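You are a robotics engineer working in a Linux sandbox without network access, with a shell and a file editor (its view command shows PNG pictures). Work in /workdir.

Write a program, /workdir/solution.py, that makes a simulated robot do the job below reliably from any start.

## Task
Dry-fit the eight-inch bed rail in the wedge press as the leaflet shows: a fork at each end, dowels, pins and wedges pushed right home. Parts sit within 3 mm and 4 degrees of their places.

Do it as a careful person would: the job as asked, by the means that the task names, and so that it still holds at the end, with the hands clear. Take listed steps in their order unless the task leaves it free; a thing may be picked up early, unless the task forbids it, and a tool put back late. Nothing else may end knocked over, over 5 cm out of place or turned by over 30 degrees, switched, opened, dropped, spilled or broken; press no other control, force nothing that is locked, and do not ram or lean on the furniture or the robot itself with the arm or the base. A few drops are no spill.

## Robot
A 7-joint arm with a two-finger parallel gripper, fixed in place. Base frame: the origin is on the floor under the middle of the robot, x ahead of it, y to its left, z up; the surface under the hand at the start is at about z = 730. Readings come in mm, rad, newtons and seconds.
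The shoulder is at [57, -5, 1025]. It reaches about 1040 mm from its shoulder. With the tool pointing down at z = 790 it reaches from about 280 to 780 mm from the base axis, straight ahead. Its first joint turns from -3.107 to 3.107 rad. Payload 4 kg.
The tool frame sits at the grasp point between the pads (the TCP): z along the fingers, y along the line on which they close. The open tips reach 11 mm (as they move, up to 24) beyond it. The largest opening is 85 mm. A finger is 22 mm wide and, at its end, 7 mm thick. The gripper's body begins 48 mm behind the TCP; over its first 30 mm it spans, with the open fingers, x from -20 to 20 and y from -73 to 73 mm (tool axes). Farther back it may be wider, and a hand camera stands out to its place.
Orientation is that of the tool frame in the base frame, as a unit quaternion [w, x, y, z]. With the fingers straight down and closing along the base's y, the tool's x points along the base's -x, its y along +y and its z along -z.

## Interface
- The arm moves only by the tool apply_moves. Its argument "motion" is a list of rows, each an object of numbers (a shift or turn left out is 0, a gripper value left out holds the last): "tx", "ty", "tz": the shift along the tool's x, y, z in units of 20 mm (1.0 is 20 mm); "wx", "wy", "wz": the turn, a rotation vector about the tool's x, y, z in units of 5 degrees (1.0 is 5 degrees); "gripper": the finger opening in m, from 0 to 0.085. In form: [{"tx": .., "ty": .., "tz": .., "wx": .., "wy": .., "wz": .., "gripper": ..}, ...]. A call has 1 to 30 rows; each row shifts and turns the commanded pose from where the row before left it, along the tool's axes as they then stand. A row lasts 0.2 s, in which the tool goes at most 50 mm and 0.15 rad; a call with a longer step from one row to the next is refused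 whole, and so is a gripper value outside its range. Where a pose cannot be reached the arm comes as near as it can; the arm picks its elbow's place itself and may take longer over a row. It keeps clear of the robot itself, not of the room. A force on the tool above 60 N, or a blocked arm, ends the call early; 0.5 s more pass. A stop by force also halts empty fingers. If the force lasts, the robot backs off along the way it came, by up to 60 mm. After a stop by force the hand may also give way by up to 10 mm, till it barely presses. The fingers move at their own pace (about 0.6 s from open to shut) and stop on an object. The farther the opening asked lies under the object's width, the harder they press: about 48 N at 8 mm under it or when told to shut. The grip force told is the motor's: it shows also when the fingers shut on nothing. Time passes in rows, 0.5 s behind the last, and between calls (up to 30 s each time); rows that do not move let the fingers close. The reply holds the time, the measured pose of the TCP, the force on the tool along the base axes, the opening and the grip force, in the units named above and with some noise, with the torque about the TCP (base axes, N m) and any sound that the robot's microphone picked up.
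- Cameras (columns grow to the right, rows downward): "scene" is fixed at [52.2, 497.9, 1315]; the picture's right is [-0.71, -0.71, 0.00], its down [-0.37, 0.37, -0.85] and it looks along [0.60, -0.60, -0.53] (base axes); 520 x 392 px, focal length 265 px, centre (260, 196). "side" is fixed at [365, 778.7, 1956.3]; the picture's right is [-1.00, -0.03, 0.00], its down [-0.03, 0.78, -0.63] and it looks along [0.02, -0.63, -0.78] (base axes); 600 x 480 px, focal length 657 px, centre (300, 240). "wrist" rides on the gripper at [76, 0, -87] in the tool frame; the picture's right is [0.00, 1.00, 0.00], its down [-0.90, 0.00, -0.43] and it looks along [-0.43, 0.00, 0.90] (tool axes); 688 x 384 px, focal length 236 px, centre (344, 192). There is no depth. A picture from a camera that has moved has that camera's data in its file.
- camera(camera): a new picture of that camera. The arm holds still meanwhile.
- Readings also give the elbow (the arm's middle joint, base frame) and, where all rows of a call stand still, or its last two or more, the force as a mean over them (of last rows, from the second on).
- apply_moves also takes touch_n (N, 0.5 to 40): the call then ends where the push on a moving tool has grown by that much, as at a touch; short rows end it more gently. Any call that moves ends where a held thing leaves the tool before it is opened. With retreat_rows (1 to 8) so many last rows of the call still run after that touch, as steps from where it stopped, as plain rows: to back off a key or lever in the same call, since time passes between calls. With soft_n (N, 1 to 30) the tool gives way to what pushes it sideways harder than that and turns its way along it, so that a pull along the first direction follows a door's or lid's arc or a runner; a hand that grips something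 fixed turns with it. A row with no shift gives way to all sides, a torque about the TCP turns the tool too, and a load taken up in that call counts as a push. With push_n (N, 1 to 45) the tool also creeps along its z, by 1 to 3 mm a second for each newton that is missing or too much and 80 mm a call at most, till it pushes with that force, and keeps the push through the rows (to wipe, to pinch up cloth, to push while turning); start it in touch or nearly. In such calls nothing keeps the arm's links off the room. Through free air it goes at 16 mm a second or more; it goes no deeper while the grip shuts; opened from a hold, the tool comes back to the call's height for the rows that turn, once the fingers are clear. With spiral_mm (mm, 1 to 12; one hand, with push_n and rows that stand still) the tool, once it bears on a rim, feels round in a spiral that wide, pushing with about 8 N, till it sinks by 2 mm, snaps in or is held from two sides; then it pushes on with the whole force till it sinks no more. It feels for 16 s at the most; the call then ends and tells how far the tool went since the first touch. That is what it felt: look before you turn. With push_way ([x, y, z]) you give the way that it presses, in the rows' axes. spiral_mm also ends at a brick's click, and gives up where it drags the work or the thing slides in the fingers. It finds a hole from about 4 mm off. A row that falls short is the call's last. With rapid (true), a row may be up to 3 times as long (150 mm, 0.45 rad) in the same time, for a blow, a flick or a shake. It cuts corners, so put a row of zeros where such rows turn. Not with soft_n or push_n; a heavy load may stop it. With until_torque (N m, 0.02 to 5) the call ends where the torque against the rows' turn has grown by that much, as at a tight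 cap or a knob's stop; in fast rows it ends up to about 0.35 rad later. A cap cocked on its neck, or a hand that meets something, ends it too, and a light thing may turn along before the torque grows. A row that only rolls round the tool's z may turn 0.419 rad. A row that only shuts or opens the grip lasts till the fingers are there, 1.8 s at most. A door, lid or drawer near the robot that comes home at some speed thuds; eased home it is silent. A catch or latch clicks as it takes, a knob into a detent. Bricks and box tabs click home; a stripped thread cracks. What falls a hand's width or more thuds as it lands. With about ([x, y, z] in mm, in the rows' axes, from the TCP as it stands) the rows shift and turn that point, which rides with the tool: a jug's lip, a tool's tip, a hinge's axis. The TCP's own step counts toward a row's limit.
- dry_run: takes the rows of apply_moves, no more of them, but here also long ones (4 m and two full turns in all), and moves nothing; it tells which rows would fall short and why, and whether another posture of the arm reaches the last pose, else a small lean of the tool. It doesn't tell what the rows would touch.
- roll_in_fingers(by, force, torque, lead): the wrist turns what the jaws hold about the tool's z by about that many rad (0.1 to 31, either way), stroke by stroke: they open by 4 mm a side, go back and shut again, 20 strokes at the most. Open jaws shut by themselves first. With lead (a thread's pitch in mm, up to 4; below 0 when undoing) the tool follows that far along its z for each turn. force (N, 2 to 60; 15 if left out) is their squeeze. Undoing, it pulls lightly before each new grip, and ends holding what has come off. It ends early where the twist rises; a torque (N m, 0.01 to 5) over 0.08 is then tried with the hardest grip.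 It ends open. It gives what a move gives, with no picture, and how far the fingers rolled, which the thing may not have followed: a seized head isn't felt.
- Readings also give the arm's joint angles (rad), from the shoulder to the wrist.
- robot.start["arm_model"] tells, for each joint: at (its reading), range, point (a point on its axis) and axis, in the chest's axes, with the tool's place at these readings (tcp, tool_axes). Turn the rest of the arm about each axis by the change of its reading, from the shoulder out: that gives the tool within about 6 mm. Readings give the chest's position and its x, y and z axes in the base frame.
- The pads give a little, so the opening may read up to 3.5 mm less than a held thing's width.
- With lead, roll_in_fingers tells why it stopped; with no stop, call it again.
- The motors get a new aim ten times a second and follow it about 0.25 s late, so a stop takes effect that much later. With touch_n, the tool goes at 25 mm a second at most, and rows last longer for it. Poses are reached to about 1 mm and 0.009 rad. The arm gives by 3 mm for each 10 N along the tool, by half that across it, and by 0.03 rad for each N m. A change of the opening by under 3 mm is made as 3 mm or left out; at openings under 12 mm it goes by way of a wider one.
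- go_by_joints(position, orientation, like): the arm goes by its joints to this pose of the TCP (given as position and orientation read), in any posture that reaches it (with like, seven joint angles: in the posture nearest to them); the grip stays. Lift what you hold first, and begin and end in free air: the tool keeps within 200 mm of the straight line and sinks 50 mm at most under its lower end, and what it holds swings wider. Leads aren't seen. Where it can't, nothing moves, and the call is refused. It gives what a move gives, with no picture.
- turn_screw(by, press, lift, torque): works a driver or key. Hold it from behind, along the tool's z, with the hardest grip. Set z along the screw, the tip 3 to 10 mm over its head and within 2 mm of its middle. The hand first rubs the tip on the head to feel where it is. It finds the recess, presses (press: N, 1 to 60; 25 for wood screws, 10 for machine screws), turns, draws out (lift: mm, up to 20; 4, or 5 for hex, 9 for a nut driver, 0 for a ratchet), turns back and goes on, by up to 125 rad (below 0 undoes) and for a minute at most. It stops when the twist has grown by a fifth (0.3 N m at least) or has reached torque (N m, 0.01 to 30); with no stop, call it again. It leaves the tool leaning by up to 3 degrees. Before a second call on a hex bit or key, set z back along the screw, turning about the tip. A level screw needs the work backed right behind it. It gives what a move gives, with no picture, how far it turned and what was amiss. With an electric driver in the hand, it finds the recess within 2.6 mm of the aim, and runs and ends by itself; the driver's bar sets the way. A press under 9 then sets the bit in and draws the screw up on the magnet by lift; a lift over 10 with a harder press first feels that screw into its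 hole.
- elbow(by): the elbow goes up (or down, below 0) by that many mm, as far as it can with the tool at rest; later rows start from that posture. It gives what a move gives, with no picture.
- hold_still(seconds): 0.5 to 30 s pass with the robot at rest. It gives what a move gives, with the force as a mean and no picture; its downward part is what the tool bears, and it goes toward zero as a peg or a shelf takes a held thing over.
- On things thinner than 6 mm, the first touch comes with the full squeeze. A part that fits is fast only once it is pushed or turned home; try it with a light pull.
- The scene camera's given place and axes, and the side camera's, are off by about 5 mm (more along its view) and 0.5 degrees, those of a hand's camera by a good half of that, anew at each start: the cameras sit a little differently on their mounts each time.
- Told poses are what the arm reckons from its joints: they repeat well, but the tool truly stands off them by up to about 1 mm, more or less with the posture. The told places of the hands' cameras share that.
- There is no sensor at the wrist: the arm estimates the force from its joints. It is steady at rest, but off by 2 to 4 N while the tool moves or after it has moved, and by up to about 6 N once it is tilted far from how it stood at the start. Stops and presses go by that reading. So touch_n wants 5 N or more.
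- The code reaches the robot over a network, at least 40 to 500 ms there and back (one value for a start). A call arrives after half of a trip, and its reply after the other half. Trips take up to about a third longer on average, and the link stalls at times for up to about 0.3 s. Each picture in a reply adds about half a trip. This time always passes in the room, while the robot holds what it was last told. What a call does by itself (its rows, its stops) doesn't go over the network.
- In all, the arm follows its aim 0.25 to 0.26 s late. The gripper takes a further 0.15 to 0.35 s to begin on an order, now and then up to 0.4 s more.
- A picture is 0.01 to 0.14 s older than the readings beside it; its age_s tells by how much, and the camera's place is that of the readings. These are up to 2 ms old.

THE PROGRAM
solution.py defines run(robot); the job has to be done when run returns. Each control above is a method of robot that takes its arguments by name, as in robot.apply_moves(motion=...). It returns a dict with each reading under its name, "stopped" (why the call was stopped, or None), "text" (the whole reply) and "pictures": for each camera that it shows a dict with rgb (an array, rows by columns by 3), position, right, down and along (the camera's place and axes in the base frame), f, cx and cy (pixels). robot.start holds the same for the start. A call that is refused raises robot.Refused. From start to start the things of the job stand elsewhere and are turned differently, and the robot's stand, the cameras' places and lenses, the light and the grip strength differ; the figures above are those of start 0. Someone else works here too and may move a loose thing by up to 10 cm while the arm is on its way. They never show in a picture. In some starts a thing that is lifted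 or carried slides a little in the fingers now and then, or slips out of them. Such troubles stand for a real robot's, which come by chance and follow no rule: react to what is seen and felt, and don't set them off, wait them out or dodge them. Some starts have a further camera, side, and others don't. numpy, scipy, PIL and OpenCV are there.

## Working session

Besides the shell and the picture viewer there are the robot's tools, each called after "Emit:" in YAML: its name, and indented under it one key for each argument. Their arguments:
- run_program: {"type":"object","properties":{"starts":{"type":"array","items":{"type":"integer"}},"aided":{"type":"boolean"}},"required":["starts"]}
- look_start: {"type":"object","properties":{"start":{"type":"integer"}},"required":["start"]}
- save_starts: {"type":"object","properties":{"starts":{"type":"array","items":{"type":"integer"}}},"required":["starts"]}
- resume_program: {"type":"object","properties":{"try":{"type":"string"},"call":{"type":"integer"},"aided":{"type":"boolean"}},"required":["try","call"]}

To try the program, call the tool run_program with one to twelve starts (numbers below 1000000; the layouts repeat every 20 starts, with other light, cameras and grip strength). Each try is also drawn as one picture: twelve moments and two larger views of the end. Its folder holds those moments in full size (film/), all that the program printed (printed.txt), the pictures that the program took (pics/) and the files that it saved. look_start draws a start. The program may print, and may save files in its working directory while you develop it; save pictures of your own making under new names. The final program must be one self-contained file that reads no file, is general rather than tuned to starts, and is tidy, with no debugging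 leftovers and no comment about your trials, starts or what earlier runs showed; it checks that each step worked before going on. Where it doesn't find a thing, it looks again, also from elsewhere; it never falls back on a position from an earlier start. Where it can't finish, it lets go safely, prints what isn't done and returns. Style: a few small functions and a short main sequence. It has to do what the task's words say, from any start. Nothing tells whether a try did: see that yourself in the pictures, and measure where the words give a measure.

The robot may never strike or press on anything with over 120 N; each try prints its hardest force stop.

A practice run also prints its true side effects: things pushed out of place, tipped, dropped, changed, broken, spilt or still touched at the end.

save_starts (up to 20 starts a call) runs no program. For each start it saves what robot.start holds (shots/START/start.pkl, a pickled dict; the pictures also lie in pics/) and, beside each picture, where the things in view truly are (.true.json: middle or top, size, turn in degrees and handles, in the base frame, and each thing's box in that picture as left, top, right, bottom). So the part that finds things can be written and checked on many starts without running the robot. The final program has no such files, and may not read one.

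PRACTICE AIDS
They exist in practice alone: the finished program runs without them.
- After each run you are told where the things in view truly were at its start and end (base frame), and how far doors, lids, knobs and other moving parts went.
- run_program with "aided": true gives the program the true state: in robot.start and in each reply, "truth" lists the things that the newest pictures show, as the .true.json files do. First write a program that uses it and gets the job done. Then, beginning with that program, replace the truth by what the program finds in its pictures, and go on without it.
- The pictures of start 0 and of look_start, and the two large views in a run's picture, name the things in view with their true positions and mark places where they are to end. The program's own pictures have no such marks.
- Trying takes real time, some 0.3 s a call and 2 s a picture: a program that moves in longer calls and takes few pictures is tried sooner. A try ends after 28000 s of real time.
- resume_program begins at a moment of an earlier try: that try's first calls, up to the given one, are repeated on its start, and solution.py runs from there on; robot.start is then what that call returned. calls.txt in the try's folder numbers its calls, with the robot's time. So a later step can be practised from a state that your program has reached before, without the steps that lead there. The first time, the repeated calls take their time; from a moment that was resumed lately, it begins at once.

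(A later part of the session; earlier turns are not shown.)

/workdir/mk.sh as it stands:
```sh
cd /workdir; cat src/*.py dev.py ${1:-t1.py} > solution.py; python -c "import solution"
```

```bash
cd /workdir && cat src/f_* src/g_*
```

```text
# ---------------------------------------------------------------- the work cell

class Seat:
    """Where a part belongs on its base.

    lead: the shifts from there that lead to it, the last one at its mouth.  short: how far from home
    the fingers let go of it.  enough: how far from home it may be let go of, to be pushed home."""

    def __init__(self, kind, base, place, lead, turns=HALF_TURN, short=0, enough=4):
        self.kind, self.base, self.place, self.lead, self.turns = kind, base, place, np.array(lead, float), turns
        self.way, self.short, self.enough = -np.round(unit(self.lead[-1])), short, enough
        self.part = None

    def pose(self, away=(0, 0, 0)):
        return self.base.pose @ frame(away) @ self.place

    @property
    def direction(self):
        return self.base.pose[:3, :3] @ self.way

    def path(self):
        return [self.pose(away) for away in self.lead] + [self.pose(-self.short * self.way)]

    def offset(self, pose):
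        """How a part at this pose stands off the seat, along and about the base's axes."""
        place = frame(self.place[:3, 3])
        return unframe(inv(self.base.pose @ place) @ pose @ inv(self.place) @ place)

    def left(self, pose):
        """How far a part at this pose has still to go in."""
        return -self.offset(pose)[:3] @ self.way


def make_seats(press, wide):
    """The seats in the order of the leaflet."""
    fork_z = BASE_TOP + WIDE + NARROW - FORK_SLOT
    batten_z = fork_z + FORK_HEIGHT
    return (
        [Seat("wide board", press, shift(z=BASE_TOP), [(0, 66, 62), (0, 0, 62), (0, 0, 44)], enough=20)]
        + [Seat("dowel", wide, shift(x, 0, WIDE - 22), [(-np.sign(x) * 12, 0, 62), (0, 0, 28)], short=6, enough=10)
           for x in DOWEL_HOLES]
        + [Seat("narrow board", wide, shift(z=WIDE), [(0, 66, 42), (0, 0, 42), (0, 0, 28)], enough=12)]
        + [Seat("fork", press, shift(a * FORK_X, 0, fork_z), [(-a * 30, 0, 115), (0, 0, 96)], enough=20) for a in BOTH]
        + [Seat("batten", press, shift(z=batten_z), [(0, 0, 85), (0, 0, 66)], enough=12)]
        + [Seat("pin", press, frame((a * POST_X, POST_FRONT, PIN_Z), (0, 0, 90)),
                [(0, 100, 0), (0, 79, 0)], ROLLS, enough=20) for a in BOTH]
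        + [Seat("wedge", press, frame((a * POST_OUTER, 0, batten_z + BATTEN_HEIGHT), (0, 0, 90 - a * 90)),
                [(a * 78, 0, 16), (a * 72, 0, 2)], [np.eye(4)], short=20, enough=28) for a in BOTH])


class Cell:
    """The robot with what it knows of the bench."""

    def __init__(self, robot):
        self.arm, self.parts = Arm(robot), make_parts()
        self.press, self.leaflet = Thing("press", PRESS, PINE), Thing("leaflet", LEAFLET)
        self.block, self.cradle = Thing("dowel block", DOWEL_BLOCK, BEECH), Thing("pin cradle", PIN_CRADLE, BEECH)
        self.bench, self.walls, self.rack = Thing("bench", BENCH), Thing("walls", WALL_AND_SHELVES), Thing("rack", RACK)
        self.room = [self.bench, self.walls, self.rack, Thing("robot", ROBOT_COLUMN, pose=np.eye(4))]
        self.sight = Sight([self.press, self.leaflet, self.block, self.cradle] + self.parts,
                           inv(self.arm.tool) @ camera_pose(robot.start["pictures"]["wrist"]))
        self.seats = make_seats(self.press, self.parts[0])
        self.held, self.first_views = None, []

    @property
    def slipped(self):
        return self.held is not None and self.arm.opening < self.held.hold.width - 4.5

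    def loose(self, kind=None):
        return [part for part in self.parts
                if kind in (None, part.name) and all(seat.part is not part for seat in self.seats)]

    def obstacles(self, *but):
        return [t for t in self.room + self.sight.things if t.pose is not None and t.grip is None and t not in but]

    def space(self):
        return Space(self.obstacles(), self.arm.opening, self.held)

    def tool_at(self, seat, away=(0, 0, 0)):
        """The tool pose that has the held part this far from its seat."""
        return seat.pose(away) @ inv(self.held.grip)

    def shifted_to(self, seat, away):
        """The aim that brings the held part there by a mere shift, as the arm scatters anew with each turn."""
        aim = self.arm.aim.copy()
        aim[:3, 3] = seat.pose(away)[:3, 3] - self.arm.tool[:3, :3] @ self.held.grip[:3, 3]
        return aim

    def go_round(self, goal, floor):
        """Go round the obstacles, in stages that are short enough to keep the elbow up."""
        way = [self.arm.aim] + self.space().route(self.arm.aim, goal, floor)
        poses = [pose for a, b in zip(way, way[1:]) if not np.allclose(a, b) for pose in between(a, b, 30, 6.5)]
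        for first in range(0, len(poses), 8):
            self.arm.lift_elbow()
            self.arm.glide(*poses[first:first + 8])

    def travel(self, goal, floor=BENCH_Z + 170):
        """Go to the goal. An upper arm that has rolled over is first rolled back, high over the bench."""
        if abs(self.arm.reading["joint angles"][2]) > 1.8 and not (self.held and self.held.long):
            self.go_round(lookout(bearing(self.arm.aim[:3, 3])), floor)
            self.arm.take_posture(self.arm.aim)
        self.go_round(goal, floor)

    def look(self):
        """Take a picture, and learn from the press in it where the tool stands."""
        picture = self.arm.robot.camera(camera="wrist")["pictures"]["wrist"]
        told = camera_pose(picture) @ inv(self.sight.told_mount)
        view = View(picture, told, self.arm.opening)
        if self.first_views:
            known = self.press.pose
            self.sight.refine(self.press, [view], np.repeat([0.4, 0.03], 3), (3, 2, 1.5))
            self.arm.register(known @ inv(self.press.pose))
            self.press.pose = known
            view.tool = view.hand.pose = self.arm.offset @ told
        return view

    def views_from(self, poses):
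        """Views from those of the poses that there is room for."""
        for pose in poses:
            if self.space().gap(pose) > 15:
                with contextlib.suppress(Trouble):
                    self.travel(pose)
                yield self.look()

    def views_of(self, place, height, yaws=None):
        """Views of a place from this height over it or more, from those sides that the arm gets to."""
        for yaw in bearing(place) + np.array([135, 45, -45, -135]) if yaws is None else yaws:
            poses = (raised(tool_pose(place, yaw) @ shift(0.4 * (z - place[2]) - 60), z)
                     for z in np.arange(min(place[2] + height, BENCH_Z + 400), BENCH_Z + 440, 30))
            yield from itertools.islice(self.views_from(poses), 1)

    def places(self):
        """Places from over which the whole bench is seen."""
        return apply(self.press.pose, [(-350, 70, 0), (-90, 90, 0), (170, 90, 0), (300, -90, 0), (40, -150, 0)])

# ---------------------------------------------------------------- finding things

# Tool places, yaws and tilts in the press's frame.
VIEWPOINTS = (((-250, 150, 400), 150, 15), ((-380, 60, 350), 180, 10), ((-130, 0, 370), 180, 20),
              ((130, 0, 370), 180, 0), ((250, 110, 400), -150, 15), ((0, 60, 370), -90, 0),
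              ((-200, 110, 400), -60, 15), ((-130, 0, 370), 0, 0), ((130, 0, 370), 0, 0),
              ((330, 40, 380), 0, 20), ((60, 130, 400), 20, 15))


def calibrate(cell, views):
    """Fit the press and the camera's mount to the views. Tells whether they bear the press out."""
    sight, press = cell.sight, cell.press
    if press.pose[:2, 1] @ (press.centre - SHOULDER)[:2] > 0:
        press.pose = press.pose @ spin(z=180)
    press.pose[2, 3], sight.mount, sight.clarity = BENCH_Z, sight.told_mount, 1.0
    sight.refine(press, views, (10, 10, 0.03, 0.2, 0.2, 5), (10, 8, 6, 5, 4, 3, 2.5, 1.5, 1.5), (3, 0.4))
    sight.clarity = sight.merit(press, views)
    print("  PRESS", sight.clarity, unframe(press.pose), len(views)) #D
    cell.bench.pose = cell.walls.pose = cell.rack.pose = press.pose
    return sight.clarity > 0.5


def find_press(cell):
    """Look for the press from where the hand starts, then from elsewhere. Gives views from all round it."""
    arm, sight, press, start = cell.arm, cell.sight, cell.press, bearing(cell.arm.aim[:3, 3])
    arm.move(shift(z=max(0, BENCH_Z + 440 - arm.aim[2, 3])) @ arm.aim)
    arm.take_posture(lookout(start, -120))
    views = []
    for angle in (start, start / 2 - 20, start / 2 + 20, 50):
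        cell.bench.pose = cell.walls.pose = cell.rack.pose = press.pose = None
        views += cell.views_from(lookout(angle, twist) for twist in (-120, 0, 120))
        sight.balance(views)
        if sight.search(press, views, shift(300, -100, BENCH_Z), (500, 700)) and calibrate(cell, views):
            stands = [polar(press.pose @ tool_pose(place, yaw, tilt)) for place, yaw, tilt in VIEWPOINTS]
            around = list(cell.views_from(from_polar(a, np.clip(r, 330, 560), *rest) for a, r, *rest in stands))
            if around and calibrate(cell, around):
                sight.balance(around)
                return around
    raise Stuck("the press is not found")


def survey(cell):
    """Find the press and the things round it, with further views for what isn't seen at once."""
    sight, views = cell.sight, find_press(cell)
    ground, places = cell.press.pose, list(cell.places())
    cell.first_views = views
    cell.leaflet.pose = sight.ranked(cell.leaflet, views, [(1, ground @ shift(x, -80)) for x in range(-520, -300, 12)],
                                     tries=20)[0][1]
    for thing in [cell.block, cell.cradle] + [part for part in cell.parts if part.name != "dowel"]:
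        while sight.search(thing, views, ground @ shift(-50), (600, 300)) < 0.42:
            thing.pose = None
            if not places:
                raise Stuck(f"the {thing.name} is not found")
            views += cell.views_of(places.pop(), 340)
        print("  found", thing.name, round(sight.merit(thing, views), 2), unframe(inv(ground) @ thing.pose)) #D
        cell.block.hides_others = cell.cradle.hides_others = False
    for dowel, place in zip(cell.loose("dowel"), DOWEL_SEATS):
        dowel.pose = cell.block.pose @ frame(place)


def lose(part):
    part.lost = True
    raise Trouble(f"the {part.name} is not where it was")


def confirm(cell, part, view, ends=True):
    """Refit a part where it was seen last. The ends of a long one may be out of view."""
    before = part.pose
    cell.sight.refine(part, [view], (10 if ends else 0.1, 10, 0.3, 0.03, 0.03, 10))
    merit = min(cell.sight.merit(part, [view], axis) for axis in (None, 0 if ends and part.long else None))
    print("   sees", cell.arm.robot.n, part.name, round(merit, 2), unframe(inv(before) @ part.pose)) #D
    if merit < 0.38:
        part.pose = before
        lose(part)


def landing(cell, part):
    """The pose that the part has when it has dropped straight down."""
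    falling, obstacles = copy.copy(part), cell.obstacles(part)
    while falling.gap(*obstacles) > -1.5 and falling.centre[2] > BENCH_Z:
        falling.pose = shift(z=-1.5) @ falling.pose
    return shift(z=2) @ falling.pose


def evidence(cell, part, views, former):
    """How much better these views show the part than the first views do, or than chance near a former place."""
    stayed = any(norm(part.centre - apply(pose, part.shape.middle)) < part.shape.radius / 2
                 and abs(pose[:3, 2] @ part.pose[:3, 2]) > 0.7 for pose in former)
    others, may_fit_holes = cell.obstacles(part, cell.leaflet), stayed or part.axis.any()
    solid = [other for other in others if not may_fit_holes or other.name in (part.name, "bench")]
    buried = not stayed and min(other.distance(apply(part.pose, [part.shape.core])) for other in others) < 2.5
    if buried or part.gap(*others) > 6 or part.gap(*solid) < -2.8:
        return 0
    return cell.sight.merit(part, views) - min(cell.sight.merit(part, cell.first_views), 0.3 if stayed else 1)


def candidates(cell, part, views, place, hints):
    """Lists of poses of a part near this place: as hinted or flat on the bench, then on or against other things."""
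    sight = cell.sight
    guesses = [guess for rest in part.lies + [part.rest]
               for guess in sight.guesses(part, views, frame(place), (170 + part.shape.radius,) * 2, rest)]
    yield sight.ranked(part, views, [(1, pose) for pose in hints] + guesses, tries=14)
    for low, high in () if part.long else ((4.5, 110), (BASE_TOP + WIDE + 5, 270)):
        places = place + np.mgrid[-170:171:4, -170:171:4, low:high:4].reshape(3, -1).T
        yield sight.ranked(part, views, sight.tumbled(part, views, places), (5, 5, 5, 10, 10, 10), 30)


def by_place(part, fits):
    """The poses of the likely fits, in groups that have the part at about the same place, the best first."""
    groups = {}
    for _, part.pose in sorted((fit for fit in fits if fit[0] > 0.18), key=lambda fit: -fit[0]):
        place = next((place for place in groups if norm(place - part.centre) < part.shape.radius / 2), part.centre)
        groups.setdefault(tuple(place), []).append(part.pose)
    return list(groups.items())


def sightings(cell, part, places, former):
    """Evidence and pose of what may be the part near these places, each time checked from close by."""
    for height, place in itertools.product((330, 190), places):
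        part.pose = None
        far = list(cell.views_of(place, height))
        views = list(far)
        for fits in candidates(cell, part, views, place, former) if far else ():
            fits = [(evidence(cell, part, views, former), part.pose) for _, part.pose in fits]
            print("   flat", [(round(float(m), 2), apply(inv(cell.press.pose) @ p, part.shape.middle).round()) for m, p in sorted(fits, key=lambda fit: -fit[0])[:3]]) #D
            for centre, poses in by_place(part, fits)[:2]:
                part.pose, rivals = poses[0], []
                close = list(cell.views_of(np.array(centre), 70 + 1.2 * part.shape.radius))
                views += close
                for part.pose in poses[:5]:
                    cell.sight.fit_freely(part, close + far)
                    rivals.append((evidence(cell, part, close + far, former), part.pose))
                    print("  find", cell.arm.robot.n, part.name, round(cell.sight.merit(part, close + far), 2), round(rivals[-1][0], 2), apply(inv(cell.press.pose), part.centre), part.pose[2, :3]) #D
                yield max(rivals, key=lambda fit: fit[0])


def find(cell, part):
    """Look for a part that has been moved or has fallen: round where it was seen last, then all over the bench."""
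    last, former = np.r_[part.centre[:2], BENCH_Z], [pose for pose in (part.pose, part.origin) if pose is not None]
    cell.travel(raised(cell.arm.aim, BENCH_Z + 360, True))
    cell.arm.set_fingers(85)
    best = 0.2, None
    for places in [last], sorted(cell.places(), key=lambda place: norm(place - last)):
        for sighting in sightings(cell, part, places, former) if best[0] < 0.3 else ():
            best = max(best, sighting, key=lambda fit: fit[0])
            if best[0] > 0.42:
                break
    part.pose, part.lost = best[1], False
    if part.pose is None:
        raise Stuck(f"the {part.name} is not found")


def inspect(cell, seat):
    """See how a part stands off its seat."""
    part, before = seat.part, seat.part.pose
    for view in cell.views_of(part.centre, 130, heading(cell.press.pose[:3, 0]) + np.array([-90, 0, 180])):
        cell.sight.refine(part, [view], (2 if part.long else 5, 0.05, 1, 0.1, 0.3, 0.1))
        merit = cell.sight.merit(part, [view])
        print("  seated", cell.arm.robot.n, part.name, round(merit, 2), seat.offset(part.pose)) #D
        if merit > 0.45:
            return seat.offset(part.pose)
        part.pose = before
    lose(part)
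```

```bash
cd /workdir && cat src/h_*; cat t4.py; cat dev.py; cat t1.py; cat lg.sh lr.sh
```

```text
# ---------------------------------------------------------------- handling parts

PECKS = ((0, 0), (-1, 0), (1, 0), (0, 1.1), (0, -1.1), (-2, 0), (2, 0))


def spot(cell, part, pose):
    """A seat for setting the part down at this pose."""
    mouth = 42 if part.long else 8 if pose is not part.origin else 20
    return Seat(part.name, cell.press, inv(cell.press.pose) @ pose, [(0, 0, mouth + 32), (0, 0, mouth)], HALF_TURN[:1])


def open_poses(part, rest, press, obstacles):
    """Poses of the part on the open bench, from where it is easily gripped, the nearest first."""
    space, parked, middle = Space(obstacles, 85), copy.copy(part), apply(rest, part.shape.middle) * (1, 1, 0)
    places = apply(press.pose, np.mgrid[-470:340:50, -170:180:40, 0:1].reshape(3, -1).T)
    for place, yaw in itertools.product(sorted(places, key=lambda place: norm(place - part.centre)), range(0, 360, 45)):
        parked.pose = frame(place, (0, 0, heading(press.pose[:3, 0]) + yaw)) @ frame(-middle) @ rest
        over = (tool_pose(parked.centre + (0, 0, 45), heading(parked.pose[:3, 1]) + side) for side in CROSSWISE)
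        if parked.gap(*[t for t in obstacles if t.name != "bench"]) > 28 and min(map(space.gap, over)) > 15:
            yield parked.pose


def parkings(cell, part, rest, obstacles):
    """Plans and places for setting the part down in the open in this way."""
    choices = [hold for hold in part.spare if (rest @ hold.tool)[2, 2] < -0.42]
    picks = [plan for plan in grasps(part, choices, obstacles)
             if Space([part], plan.hold.opening).gap(plan.pose @ plan.hold.tool) > 1]
    for pose in open_poses(part, rest, cell.press, obstacles) if picks else ():
        if plan := best_plan(picks, spot(cell, part, pose), obstacles):
            yield plan, spot(cell, part, pose)


def park_upright(cell, part):
    """A plan and a spot for setting the part down upright in the open, or None."""
    choices = itertools.islice(parkings(cell, part, part.lies[0], cell.obstacles(part)), 12)
    return min(choices, key=lambda choice: choice[0].cost, default=None)


def park_lying(cell, part, seat, rests, obstacles):
    """A plan and a spot for laying a part down in the first of these ways, to be turned on by the others, or None."""
    parked = copy.copy(part)
    for plan, parking in itertools.islice(parkings(cell, part, rests[0], obstacles), 60) if rests else ():
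        parked.pose = parking.pose()
        if (plan_fitting(parked, seat, obstacles) or any(parkings(cell, parked, part.lies[0], obstacles))
                or park_lying(cell, parked, seat, rests[1:], obstacles)):
            return plan, parking
    return None


def park(cell, part, seat):
    """A plan and a spot that bring a part nearer to a good grip: upright, tipped over, or just into the open."""
    tipped, obstacles = part.lies[1:2], cell.obstacles(part)
    as_it_lies = max(part.lies, key=lambda rest: part.pose[2, :3] @ rest[2, :3])
    return (park_upright(cell, part) or park_lying(cell, part, seat, tipped, obstacles)
            or park_lying(cell, part, seat, [as_it_lies] + tipped, obstacles))


def choose(cell, seat):
    """The next plan and its goal: the seat, else a spot for a part that is hard to grip or that is in its way."""
    parts = cell.loose(seat.kind)
    plans = filter(None, (plan_fitting(part, seat, cell.obstacles(part)) for part in parts))
    plan = next(plans, None) if len(parts) > 2 else min(plans, key=lambda plan: plan.cost, default=None)
    if plan:
        return plan, seat
    beside = sorted((part for part in cell.loose() if 25 > part.gap(*parts) and part not in parts),
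                    key=lambda part: part.gap(*parts))
    for choice in itertools.chain((park(cell, part, seat) for part in parts),
                                  (park_upright(cell, part) for part in beside)):
        if choice:
            return choice
    raise Stuck(f"the {seat.kind} can't be gripped")


def approach(cell, part, hold):
    """Bring the open fingers near a part, and see on the way just where it lies."""
    cell.arm.set_fingers(hold.opening)
    near = part.pose @ hold.tool @ shift(z=-45)
    if part.long:
        sides = heading(part.pose[:3, 0]) + np.array(CROSSWISE)
        views = cell.views_of(part.centre, 180, sorted(sides, key=lambda yaw: abs(wrap(yaw - bearing(part.centre)))))
    else:
        ways = (cell.space().climb(near, max(near[2, 3] + 50, BENCH_Z + 170), margin) for margin in MARGINS)
        cell.travel(next(filter(None, ways), [near])[-1])
        views = [cell.look()]
    for view in itertools.islice(views, 1):
        confirm(cell, part, view)
    cell.travel(part.pose @ hold.tool @ shift(z=-45), 0)
    confirm(cell, part, cell.look(), not part.long)


def take(cell, plan):
    """Pick up a part."""
    arm, (_, part, part.pose, hold) = cell.arm, plan
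    print("  hold", part.name, round(plan.cost, 1), tool_angles(part.pose @ hold.tool), hold.opening) #D
    part.tried += (part.pose @ hold.tool,)
    approach(cell, part, hold)
    arm.move(part.pose @ hold.tool @ shift(z=-25), part.pose @ hold.tool, touch_n=10)
    if norm((arm.tool - part.pose @ hold.tool)[:3, 3]) < 3.5:
        arm.set_fingers(0)
    print("  shut", arm.opening, arm.reading["gripper_force"], arm.force) #D
    if not -4.5 < arm.opening - hold.width < 2:
        arm.set_fingers(hold.opening)
        arm.glide(arm.aim @ shift(z=-45))
        lose(part)
    view = cell.look()
    off = unframe(inv(view.tool) @ part.pose @ hold.tool)
    part.grip = frame(off[:3] * (1, 0, 1), off[3:] * (0, 1, 0)) @ inv(hold.tool)
    part.hold, part.origin, cell.held = hold, part.pose, part
    cell.sight.refine(part, [view], (hold.play ** 0.5, 0.4, 1, 0.01, 0.7 * hold.play, 0.1), (4, 2.5, 1.5, 1.5))
    arm.glide(shift(z=20) @ arm.aim, step=10)
    arm.glide(shift(z=25) @ arm.aim)
    if check_grip(cell)[1] > 12:
        raise Trouble(f"the {part.name} has slid too far in the fingers")


def check_grip(cell):
    """See how the part sits in the fingers. Gives the view, and how far the part has moved in them."""
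    part, before = cell.held, cell.held.grip
    if cell.slipped:
        raise Trouble(f"the {part.name} has slipped out")
    view = cell.look()
    cell.sight.refit_held(part, view)
    moved = norm(apply(part.grip, part.shape.corners) - apply(before, part.shape.corners), axis=1).max()
    print("   grip", cell.arm.robot.n, part.name, round(moved, 1), unframe(inv(before @ part.pivot(view.tool)) @ part.grip @ part.pivot(view.tool)), cell.arm.opening) #D
    if moved > 2.5: print("  SLID", cell.arm.robot.n, part.name, round(moved, 1)) #D
    return view, moved


def bring(cell, seat):
    """Carry the held part to the mouth of its seat."""
    cell.travel(cell.tool_at(seat, seat.lead[0]))
    for away in seat.lead[1:]:
        check_grip(cell)
        if not cell.arm.move(cell.tool_at(seat, away), touch_n=8):
            raise Trouble(f"the {seat.kind} met something on its way")
        cell.arm.settle()


def feel_in(cell, seat, aside):
    """Feel the held part into its seat from a little aside, as far as it goes with ease. Gives the way left."""
    arm, part, mouth = cell.arm, cell.held, seat.lead[-1]
    view, moved = check_grip(cell)
    if seat.base is not cell.press:
        cell.sight.refine(seat.base, [view], (0.5, 0.4, 0.1, 0.05, 0.02, 0.05), (2.5, 1.5, 1.5))
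    if moved > 1:
        arm.glide(cell.tool_at(seat, mouth + aside))
    print("  mouth", seat.offset(arm.tool @ part.grip) - np.r_[mouth, 0, 0, 0]) #D
    start, rest = cell.shifted_to(seat, mouth + aside), arm.force
    goal = cell.shifted_to(seat, (mouth * (seat.way == 0) + aside) / 2 - seat.short * seat.way)
    if arm.move(start, frame(12 * seat.direction) @ start, step=1.5, touch_n=8):
        caught = seat.base is cell.press and (rest - arm.force) @ seat.direction > 3.5
        if not part.long or (not caught and check_grip(cell)[1] < 3.5):
            arm.move(frame(2.5 * seat.direction) @ goal, touch_n=9)
    way_left = (goal - arm.tool)[:3, 3]
    left, entered = way_left @ seat.direction, -mouth @ seat.way - seat.short - (14 if part.long else 10)
    print("  in", seat.kind, aside, seat.offset(arm.tool @ part.grip), arm.force, str(arm.reading["stopped"])[:20]) #D
    if 4 < left < entered and norm(np.cross(way_left, seat.direction)) < 3:
        left = arm.shove(goal, seat.direction, 4, 24)
        arm.move(frame(-left * seat.direction) @ goal)
    return left + seat.short


def enter(cell, seat):
    """Bring the held part into its seat, far enough to let go of it."""
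    bring(cell, seat)
    for aside in np.array(PECKS) @ np.eye(3)[seat.way == 0][::1 if cell.held.long else -1]:
        if feel_in(cell, seat, aside) < seat.enough and not cell.slipped:
            return
        cell.arm.glide(cell.tool_at(seat, seat.lead[-1] + aside))
    raise Trouble(f"the {seat.kind} doesn't go in")


def let_go(cell):
    """Open the fingers and draw them clear of the part."""
    arm, part, cell.held = cell.arm, cell.held, None
    part.pose, part.grip = arm.tool @ part.grip, None
    arm.set_fingers(part.hold.width + 8)
    arm.glide(next(tool for tool in (arm.aim @ shift(z=-back) for back in itertools.count(25, 5))
                   if part.gap(Thing("hand", gripper_shape(0), pose=tool)) > 4))


def set_down(cell, place):
    """Set the held part down. It has to be found anew, as it may settle in another way."""
    enter(cell, place)
    cell.held.lost = True
    let_go(cell)


def empty_hand(cell):
    """After a trouble: take note of a part that has slipped out, or put the held one back."""
    part = cell.held
    if cell.slipped:
        part.pose, part.grip, part.lost, cell.held = cell.arm.tool @ part.grip, None, True, None
        part.pose = landing(cell, part)
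    elif part is not None:
        set_down(cell, spot(cell, part, part.origin))


def plan_poke(cell, seat):
    """The best tool pose at which the shut fingers touch the back of the part when it is home."""
    back, way, tips = apply(seat.pose(), seat.part.back), seat.direction, finger_reach(0)
    along = way if seat.way[2] == 0 else cell.press.pose[:3, 0]
    space, pokes = Space(cell.obstacles(seat.part), 0), []
    for side, tilt in itertools.product(BOTH, range(-25, 26, 5)):
        yaw, slope = heading(side * along), np.tan(np.radians(side * tilt))
        if seat.way[2]:
            poke = tool_pose(back, yaw, tilt) @ shift(z=-tips - 3 * abs(slope))
        else:
            poke = tool_pose(back + 15 * (way * min(0, slope) - (0, 0, 1)), yaw, tilt) @ shift(-11.3 * side, 0, -tips)
        cost = space.cost([poke, frame(-(seat.enough + 6) * way) @ poke])
        pokes.append((cost + abs(tilt) + abs(tool_angles(poke) - tool_angles(cell.arm.aim))[0] / 60, poke))
    return min(pokes, key=lambda choice: choice[0])[1]


def press_home(cell, seat):
    """Push the part in with the shut fingers. Tells whether they felt it stop at home."""
    arm, part, way = cell.arm, seat.part, seat.direction
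    poke, left = plan_poke(cell, seat), seat.left(part.pose)
    arm.set_fingers(0)
    cell.travel(frame(-(left + 7) * way) @ poke, 0)
    for _ in range(4):
        arm.move(frame(-(min(left, 6) + 1 if seat.kind == "wedge" else left + 1) * way) @ poke, step=5)
        left = arm.shove(poke, way, 2.5, 50 if seat.way[2] else 24)
        arm.move(frame(-(max(left, 0) + 8) * way) @ poke)
        arm.settle()
        if left < 2.5:
            break
    arm.glide(shift(z=30) @ arm.aim)
    part.pose = frame(-max(left, 0) * way) @ seat.pose()
    return -4 < left < 2.5


# ---------------------------------------------------------------- the job

def fill(cell, seat):
    """Put a part into the seat. One that can't be gripped for it is first set down in a better way."""
    for _ in range(5):
        for part in cell.parts:
            if part.lost:
                find(cell, part)
        plan, goal = choose(cell, seat)
        if goal is not seat: print("  PARK", plan.part.name, goal.place[:3, 3], goal.place[2, :3]) #D
        take(cell, plan)
        if goal is seat:
            enter(cell, seat)
            seat.part = plan.part
            return let_go(cell)
        set_down(cell, goal)
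    raise Stuck(f"the {seat.kind} can't be gripped for its place")


def is_home(cell, seat):
    """Push the part home where that is needed, and check it. A fork that stands aside is to be placed again."""
    pushed = seat.kind in ("dowel", "pin", "wedge")
    felt = (pushed or seat.left(seat.part.pose) > 2.5) and press_home(cell, seat)
    if felt and pushed:
        return True
    if abs(inspect(cell, seat)[0]) > 2.3 and seat.kind == "fork":
        seat.part = None
        return False
    return felt or (not pushed and seat.left(seat.part.pose) < 2.5)


def complete(cell, seat):
    """Fit a part into the seat, and try again after a trouble."""
    for _ in range(7):
        try:
            empty_hand(cell)
            if seat.part is None or seat.part.lost:
                seat.part = None
                fill(cell, seat)
            if is_home(cell, seat):
                seat.part.pose = seat.part.pose if seat.kind == "wide board" else seat.pose()
                return
        except Trouble as trouble:
            print("  TROUBLE", cell.arm.robot.n, trouble, cell.arm.opening) #D
            print(f"Trying again: {trouble}.")
    raise Stuck(f"the {seat.kind} doesn't go home")


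def withdraw(cell):
    """Set down what is still held, and take the hand up and clear."""
    arm = cell.arm
    arm.aim = arm.tool
    try:
        empty_hand(cell)
    except Trouble:
        if cell.held is not None:
            arm.move(shift(z=BENCH_Z - arm.aim[2, 3]) @ arm.aim, touch_n=8)
            let_go(cell)
    cell.travel(raised(arm.aim, BENCH_Z + 400, True))


def run(robot):
    cell = Cell(robot)
    left = list(cell.seats)
    try:
        survey(cell)
        while left:
            complete(cell, left[0])
            left.pop(0)
    except (Stuck, Trouble, robot.Refused) as reason:
        print(f"Stopped: {reason}. Not fitted: {', '.join(seat.kind for seat in left)}.")
    try:
        withdraw(cell)
    except (Trouble, robot.Refused) as reason:
        print(f"The hand is not clear: {reason}.")
# drop harness: the fingers open once on the way, for the seats in DROPS
DROPS=[1,2,3,4,5,6,8,9,11,12,13,14]
_bring=bring; DONE=set()
def bring(c,seat):
    i=c.seats.index(seat) if seat in c.seats else -1
    if i in DROPS and i not in DONE:
        DONE.add(i); arm=c.arm; part=c.held; rng=np.random.default_rng(int(abs(c.press.pose[0,3])*1000)+i)
        way=[arm.aim]+c.space().route(arm.aim,c.tool_at(seat,seat.lead[0]),BENCH_Z+170)
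        ps=[p for a,b in zip(way,way[1:]) for p in between(a,b,30,6.5)]; k=int(rng.random()*len(ps))
        if k: arm.follow(ps[:k])
        arm.set_fingers(part.hold.width+14); arm.reading=arm.robot.hold_still(seconds=1); arm.set_fingers(0)
        print('  DROP',arm.robot.n,part.name,apply(inv(c.press.pose)@arm.tool@part.grip,part.shape.middle)); raise Trouble('dropped')
    _bring(c,seat)
def run(robot):
    _run(Tap(robot))
    for l in open('log.txt'):
        if l.startswith(('Stopped','The hand')): builtins.print(l)
_c2=complete
def complete(c,s):
    if c.seats.index(s)>max(DROPS): raise Stuck('harness end')
    try: _c2(c,s)
    except Stuck as e:
        print('GAVE UP',c.arm.robot.n,e); mark(c,f'stuck{c.seats.index(s)}'); empty_hand(c)
        for p in c.loose(s.kind)[:1]:
            p.lost=False; s.part=p
_loose=Cell.loose
def loose(c,kind=None):
    L=_loose(c,kind); return [p for p in L if p.tried and kind] or L
Cell.loose=loose

VERB=False
import builtins
def print(*a,**k):
    k.pop('flush',None)
    with open('log.txt','a') as f: builtins.print(*a,file=f,**k)
import re,pickle,json,time,os,copy,traceback
np.set_printoptions(precision=2,suppress=True,linewidth=200)
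class Tap:
    def __init__(s,robot,n=0): s.r=robot; s.n=n; s.start=robot.start; s.Refused=robot.Refused; s.log=[]
    def __getattr__(s,k):
        f=getattr(s.r,k)
        def g(**a):
            r=f(**a); s.n+=1; s.last=r
            if k=='apply_moves':
                t=[l for l in r['text'].split('\n') if l and not re.match(r'(time_s|position|orientation|wrist_|opening|gripper_force|joint angles|elbow|chest)',l)]
                t=' | '.join(t)
                if t and (VERB or re.search('short|reach|limit|thud|click|sound|block|left the',t)): print('  TEXT',s.n,t[:400],np.array(r['joint angles']))
            return r
        return g
def state(c):
    return dict(mount=c.sight.mount,told=c.sight.told_mount,cast=c.sight.cast,sharp=c.sight.clarity,aim=c.arm.aim,offset=c.arm.offset,reading={k:v for k,v in c.arm.reading.items() if k!='pictures'},
        things=[{k:(list(v) if k=='hold' and v else v) for k,v in t.__dict__.items() if k in('pose','grip','hides_others','hold','lost','origin','tried')} for t in c.sight.things],
        seats=[(None if s.part is None else c.parts.index(s.part),None) for s in c.seats],n=c.arm.robot.n)
def restore(c,d):
    c.sight.mount,c.sight.told_mount,c.sight.cast,c.sight.clarity,c.arm.aim,c.arm.offset,c.arm.reading=[d[k] for k in('mount','told','cast','sharp','aim','offset','reading')]
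    for t,x in zip(c.sight.things,d['things']): t.__dict__.update(x)
    for s,(i,turn) in zip(c.seats,d['seats']): 
        s.part=None if i is None else c.parts[i]
    c.first_views=c.first_views or [None]; c.sight.clarity=c.sight.clarity or 1.0
    c.held=next((t for t in c.parts if t.grip is not None),None)
    c.bench.pose=c.walls.pose=c.rack.pose=c.press.pose
    for t in c.parts:
        if isinstance(t.hold,list): t.hold=Hold(*(t.hold+[0.25])[:5])
def mark(c,name):
    pickle.dump(state(c),open(f'state_{name}.pkl','wb')); print(f'== {name} call {c.arm.robot.n} t={c.arm.reading.get("time_s")} cpu={time.process_time():.0f}',flush=True)
_look=Cell.look
def look(c):
    v=_look(c); n=c.arm.robot.n
    pickle.dump((c.arm.robot.last['pictures']['wrist'],v.tool,dict(state(c),truth=c.arm.robot.last.get('truth'))),open(f'look_{n:04d}.pkl','wb')); return v
Cell.look=look
def begin(robot,path=None):
    if path is None: return Cell(Tap(robot))
    d=pickle.load(open(path,'rb')); d=d[2] if isinstance(d,tuple) else d; t=Tap(robot,d['n']); t.start=dict(d['reading'],pictures={'wrist':dict(position=(0,0,0),right=(1,0,0),down=(0,1,0),along=(0,0,1))}); c=Cell(t); restore(c,d); c.first_views=first_views(os.path.dirname(path)); return c
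TN={'wide cherry board':'wide board','narrow cherry board':'narrow board','shouldered batten':'batten','walnut fork':'fork','steel pin':'pin','red wedge':'wedge','fluted dowel':'dowel'}
_look2=Cell.look
def look(c):
    v=_look2(c); tr=c.arm.robot.last.get('truth')
    if tr and c.first_views and c.parts[-1].pose is not None:
        tr=tr['things'] if isinstance(tr,dict) else tr
        for t in tr:
            k=TN.get(t['name'])
            if not k: continue
            cand=[(np.array(t['centre'])-apply(p.pose_at(v.tool),p.shape.middle),p) for p in c.parts if p.name==k and p.pose is not None]
            if not cand: continue
            d,p=min(cand,key=lambda x:norm(x[0]))
            if p.grip is not None: print('   true held',c.arm.robot.n,k,v.tool[:3,:3].T@d,'tilt',t['tilt'])
            elif norm(d)>4: print('   TRUE off',c.arm.robot.n,k,d,t['yaw'],t['tilt'],t['foot_top_z'])
    return v
Cell.look=look

def first_views(run):
    import glob
    L=[pickle.load(open(f,'rb')) for f in sorted(glob.glob(run+'/look_00[0123]*.pkl'))]
    return [View(p,t,85) for p,t,d in L if d['things'][2]['pose'] is None][-11:]
_find=find
def find(c,part):
    try: _find(c,part)
    finally:
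        tr=c.arm.robot.last.get('truth') or []; tr=tr['things'] if isinstance(tr,dict) else tr
        T=[t for t in tr if TN.get(t['name'])==part.name and all(norm(np.array(t['centre'])-p.centre)>8 for p in c.parts if p is not part and p.pose is not None)]
        print('  find truth',[(apply(inv(c.press.pose),t['centre']).round(),t['tilt']) for t in T])
_complete=complete
def complete(c,s):
    i=c.seats.index(s)
    if i==0: mark(c,0)
    _complete(c,s); mark(c,i+1)
_run=run
def run(robot):
    _run(Tap(robot))
    for l in open('log.txt'):
        if l.startswith(('Stopped','The hand')): builtins.print(l)
# compact log: lg.sh rundir
grep -E "^  (press|in |seated|TROUBLE|find|SLID|PARK|DROP)|^Stopped|^   (flat|tumbled)|^GAVE|Error|Traceback|TRUE" $1/log.txt | sed 's/  */ /g; s/\[ /[/g' | awk '/^ press/{printf "%s%s ", $2,($3=="False"?"!":""); next} /^ in /{sub(/\] \[.*/,"]"); printf "%s ", $0; next} /TRUE/{k=$4 $5 $6 $7; if(!(k in S)){S[k]=1; print}; next} {print}' | cut -c1-${2:-330}
# recovery log
grep -E "^  (in |TROUBLE|find|SLID|PARK|DROP|hold|shut|TEXT)|^Stopped|^   (flat|tumbled)|^GAVE|Error|Traceback|^==" $1/log.txt | grep -v "snap\|TROUBLE.*dropped" | sed 's/  */ /g; s/\[ /[/g; s/array//g; s/joints allow[^|]*|//' | awk '/^ in /{sub(/\] \[[^]]*\] [^]]*$/,"]"); printf "%s ", $0; next} /^ (hold|shut)/{printf "%s;", $0; next} /^==/{print "== " $2; next} {print}' | cut -c1-${2:-260}
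```

```bash
cd /workdir && sed -i 's/^DROPS=.*/DROPS=[11,13,14]/' t4.py && sh mk.sh t4.py && ls runs | tail -5 && df -h /workdir | tail -1
```

```text
038_start308
038_start309
038_start310
038_start311
039_start306
/dev/vda        252G  9.7G   72G  12% /
```

Emit:
run_program:
  starts: [101,103,105,108]
  aided: true

```text
start 101: the program ran to its end; ended at 3378 s after 1884 calls; force stops 0; side effects: none; picture: runs/040_start101/film.png
truly, at the start (base frame, mm): wide cherry board middle [595.0, -35.0, 805.0], turned -45.0 degrees; narrow cherry board middle [550.0, -210.0, 765.0], turned -94.0 degrees; shouldered batten middle [288.0, -117.0, 741.0], turned 54.0 degrees; walnut fork middle [40.0, -556.0, 782.0], turned -158.0 degrees; steel pin middle [143.0, -487.0, 755.0], turned -135.0 degrees; red wedge middle [347.0, -179.0, 740.0], turned 53.0 degrees; walnut fork middle [108.0, -610.0, 782.0], turned -133.0 degrees; steel pin middle [105.0, -524.0, 755.0], turned -135.0 degrees; red wedge middle [266.0, -278.0, 740.0], turned 47.0 degrees; fluted dowel middle [37.0, -385.0, 756.0], turned -135.0 degrees; fluted dowel middle [6.0, -416.0, 756.0], turned -135.0 degrees; fluted dowel middle [-25.0, -447.0, 756.0], turned -135.0 degrees; fluted dowel middle [68.0, -416.0, 756.0], turned -135.0 degrees; fluted dowel middle [37.0, -447.0, 756.0], turned -135.0 degrees; fluted dowel middle [6.0, -478.0, 756.0], turned -135.0 degrees
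truly, at the end (base frame, mm): wide cherry board middle [356.0, -305.0, 815.0], turned -135.0 degrees; shouldered batten middle [356.0, -305.0, 976.0], turned -135.0 degrees; walnut fork middle [264.0, -396.0, 913.0], turned -135.0 degrees; steel pin middle [277.0, -541.0, 740.0], turned -33.0 degrees; red wedge middle [237.0, -425.0, 997.0], turned -135.0 degrees; walnut fork middle [446.0, -214.0, 913.0], turned 45.0 degrees; steel pin middle [229.0, -423.0, 1003.0], turned 39.0 degrees; red wedge middle [474.0, -187.0, 997.0], turned 45.0 degrees; rail leaflet middle [123.0, -757.0, 863.0], turned -144.0 degrees

start 103: the program ran to its end; ended at 1487 s after 955 calls; force stops 0; side effects: none; picture: runs/040_start103/film.png
truly, at the start (base frame, mm): wide cherry board middle [630.0, -141.0, 805.0], turned -45.0 degrees; narrow cherry board middle [579.0, -192.0, 773.0], turned -45.0 degrees; shouldered batten middle [277.0, -270.0, 741.0], turned -136.0 degrees; walnut fork middle [46.0, -688.0, 782.0], turned -125.0 degrees; steel pin middle [178.0, -593.0, 755.0], turned -135.0 degrees; red wedge middle [384.0, -250.0, 740.0], turned -133.0 degrees; walnut fork middle [102.0, -740.0, 782.0], turned -138.0 degrees; steel pin middle [140.0, -630.0, 755.0], turned -135.0 degrees; red wedge middle [188.0, -504.0, 740.0], turned 114.0 degrees; fluted dowel middle [72.0, -491.0, 756.0], turned -135.0 degrees; fluted dowel middle [41.0, -522.0, 756.0], turned -135.0 degrees; fluted dowel middle [10.0, -553.0, 756.0], turned -135.0 degrees; fluted dowel middle [103.0, -522.0, 756.0], turned -135.0 degrees; fluted dowel middle [72.0, -553.0, 756.0], turned -135.0 degrees; fluted dowel middle [41.0, -584.0, 756.0], turned -135.0 degrees
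truly, at the end (base frame, mm): wide cherry board middle [391.0, -411.0, 815.0], turned -135.0 degrees; narrow cherry board middle [391.0, -412.0, 916.0], turned -135.0 degrees; shouldered batten middle [391.0, -412.0, 976.0], turned -135.0 degrees; walnut fork middle [481.0, -321.0, 913.0], turned 45.0 degrees; steel pin middle [508.0, -285.0, 1003.0], turned -135.0 degrees; red wedge middle [510.0, -293.0, 997.0], turned 45.0 degrees; walnut fork middle [299.0, -502.0, 913.0], turned -135.0 degrees; steel pin middle [264.0, -529.0, 1003.0], turned -134.0 degrees; red wedge middle [272.0, -531.0, 997.0], turned -135.0 degrees; fluted dowel middle [475.0, -326.0, 881.0], turned -106.0 degrees; rail leaflet middle [251.0, -790.0, 863.0], turned -135.0 degrees

start 105: the program ran to its end; ended at 2362 s after 1456 calls; force stops 2, the hardest at 60 N; side effects: rp pin0 on the floor; picture: runs/040_start105/film.png
truly, at the start (base frame, mm): wide cherry board middle [665.0, -35.0, 805.0], turned -45.0 degrees; narrow cherry board middle [614.0, -85.0, 773.0], turned -45.0 degrees; shouldered batten middle [260.0, -201.0, 741.0], turned 48.0 degrees; walnut fork middle [87.0, -546.0, 782.0], turned -117.0 degrees; steel pin middle [213.0, -487.0, 755.0], turned -135.0 degrees; red wedge middle [408.0, -157.0, 740.0], turned 38.0 degrees; walnut fork middle [160.0, -616.0, 782.0], turned -124.0 degrees; steel pin middle [176.0, -524.0, 755.0], turned -135.0 degrees; red wedge middle [325.0, -258.0, 740.0], turned -136.0 degrees; fluted dowel middle [108.0, -385.0, 756.0], turned -135.0 degrees; fluted dowel middle [76.0, -416.0, 756.0], turned -135.0 degrees; fluted dowel middle [45.0, -447.0, 756.0], turned -135.0 degrees; fluted dowel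 middle [139.0, -416.0, 756.0], turned -135.0 degrees; fluted dowel middle [108.0, -447.0, 756.0], turned -135.0 degrees; fluted dowel middle [76.0, -478.0, 756.0], turned -135.0 degrees
truly, at the end (base frame, mm): wide cherry board middle [426.0, -305.0, 815.0], turned 45.0 degrees; narrow cherry board middle [426.0, -305.0, 916.0], turned 45.0 degrees; shouldered batten middle [425.0, -305.0, 976.0], turned -135.0 degrees; walnut fork middle [517.0, -213.0, 913.0], turned 45.0 degrees; steel pin middle [101.0, -284.0, 9.0], turned 34.0 degrees; red wedge middle [545.0, -187.0, 997.0], turned 45.0 degrees; walnut fork middle [335.0, -396.0, 913.0], turned -135.0 degrees; steel pin middle [299.0, -423.0, 1003.0], turned 45.0 degrees; red wedge middle [307.0, -424.0, 997.0], turned -135.0 degrees; fluted dowel middle [342.0, -390.0, 881.0], turned 15.0 degrees; fluted dowel middle [375.0, -356.0, 881.0], turned -117.0 degrees; fluted dowel middle [443.0, -288.0, 881.0], turned 85.0 degrees; fluted dowel middle [511.0, -220.0, 881.0], turned -105.0 degrees; fluted dowel middle [477.0, -254.0, 881.0], turned 164.0 degrees; fluted dowel middle [409.0, -322.0, 881.0], turned -45.0 degrees; rail leaflet middle [243.0, -731.0, 863.0], turned -135.0 degrees

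start 108: the program ran to its end; ended at 1831 s after 1148 calls; force stops 0; side effects: rp wedge1 on the floor; picture: runs/040_start108/film.png
truly, at the start (base frame, mm): wide cherry board middle [545.0, 246.0, 805.0], turned 0.0 degrees; narrow cherry board middle [545.0, 174.0, 773.0], turned 0.0 degrees; shouldered batten middle [381.0, -96.0, 741.0], turned -90.0 degrees; walnut fork middle [448.0, -551.0, 782.0], turned -108.0 degrees; steel pin middle [545.0, -393.0, 755.0], turned -90.0 degrees; red wedge middle [456.0, 62.0, 740.0], turned -101.0 degrees; walnut fork middle [569.0, -538.0, 782.0], turned -118.0 degrees; steel pin middle [545.0, -447.0, 755.0], turned -90.0 degrees; red wedge middle [460.0, -183.0, 740.0], turned -79.0 degrees; fluted dowel middle [398.0, -396.0, 756.0], turned -90.0 degrees; fluted dowel middle [398.0, -440.0, 756.0], turned -90.0 degrees; fluted dowel middle [398.0, -484.0, 756.0], turned -90.0 degrees; fluted dowel middle [442.0, -396.0, 756.0], turned -90.0 degrees; fluted dowel middle [442.0, -440.0, 756.0], turned -90.0 degrees; fluted dowel middle [442.0, -484.0, 756.0], turned -90.0 degrees
truly, at the end (base frame, mm): wide cherry board middle [567.0, -116.0, 815.0], turned -90.0 degrees; narrow cherry board middle [567.0, -116.0, 916.0], turned -90.0 degrees; shouldered batten middle [567.0, -115.0, 976.0], turned -90.0 degrees; walnut fork middle [567.0, 14.0, 913.0], turned 90.0 degrees; steel pin middle [561.0, 58.0, 1003.0], turned 90.0 degrees; red wedge middle [567.0, 53.0, 997.0], turned 90.0 degrees; walnut fork middle [567.0, -243.0, 913.0], turned -90.0 degrees; steel pin middle [561.0, -288.0, 1003.0], turned -90.0 degrees; red wedge middle [-73.0, -233.0, 54.0], turned 72.0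 degrees; fluted dowel middle [567.0, -236.0, 881.0], turned 60.0 degrees; fluted dowel middle [567.0, -188.0, 881.0], turned -29.0 degrees; fluted dowel middle [567.0, -140.0, 881.0], turned -91.0 degrees; fluted dowel middle [567.0, 4.0, 881.0], turned -60.0 degrees; fluted dowel middle [567.0, -44.0, 881.0], turned -149.0 degrees; fluted dowel middle [567.0, -92.0, 881.0], turned -90.0 degrees
```

```bash
cd /workdir; for s in 101 103 105 108; do echo "#### $s"; sh lr.sh runs/040_start$s | sed -n '/^== 11/,$p' | cut -c1-240; done
```

```text
#### 101
#### 103
#### 105
#### 108
```

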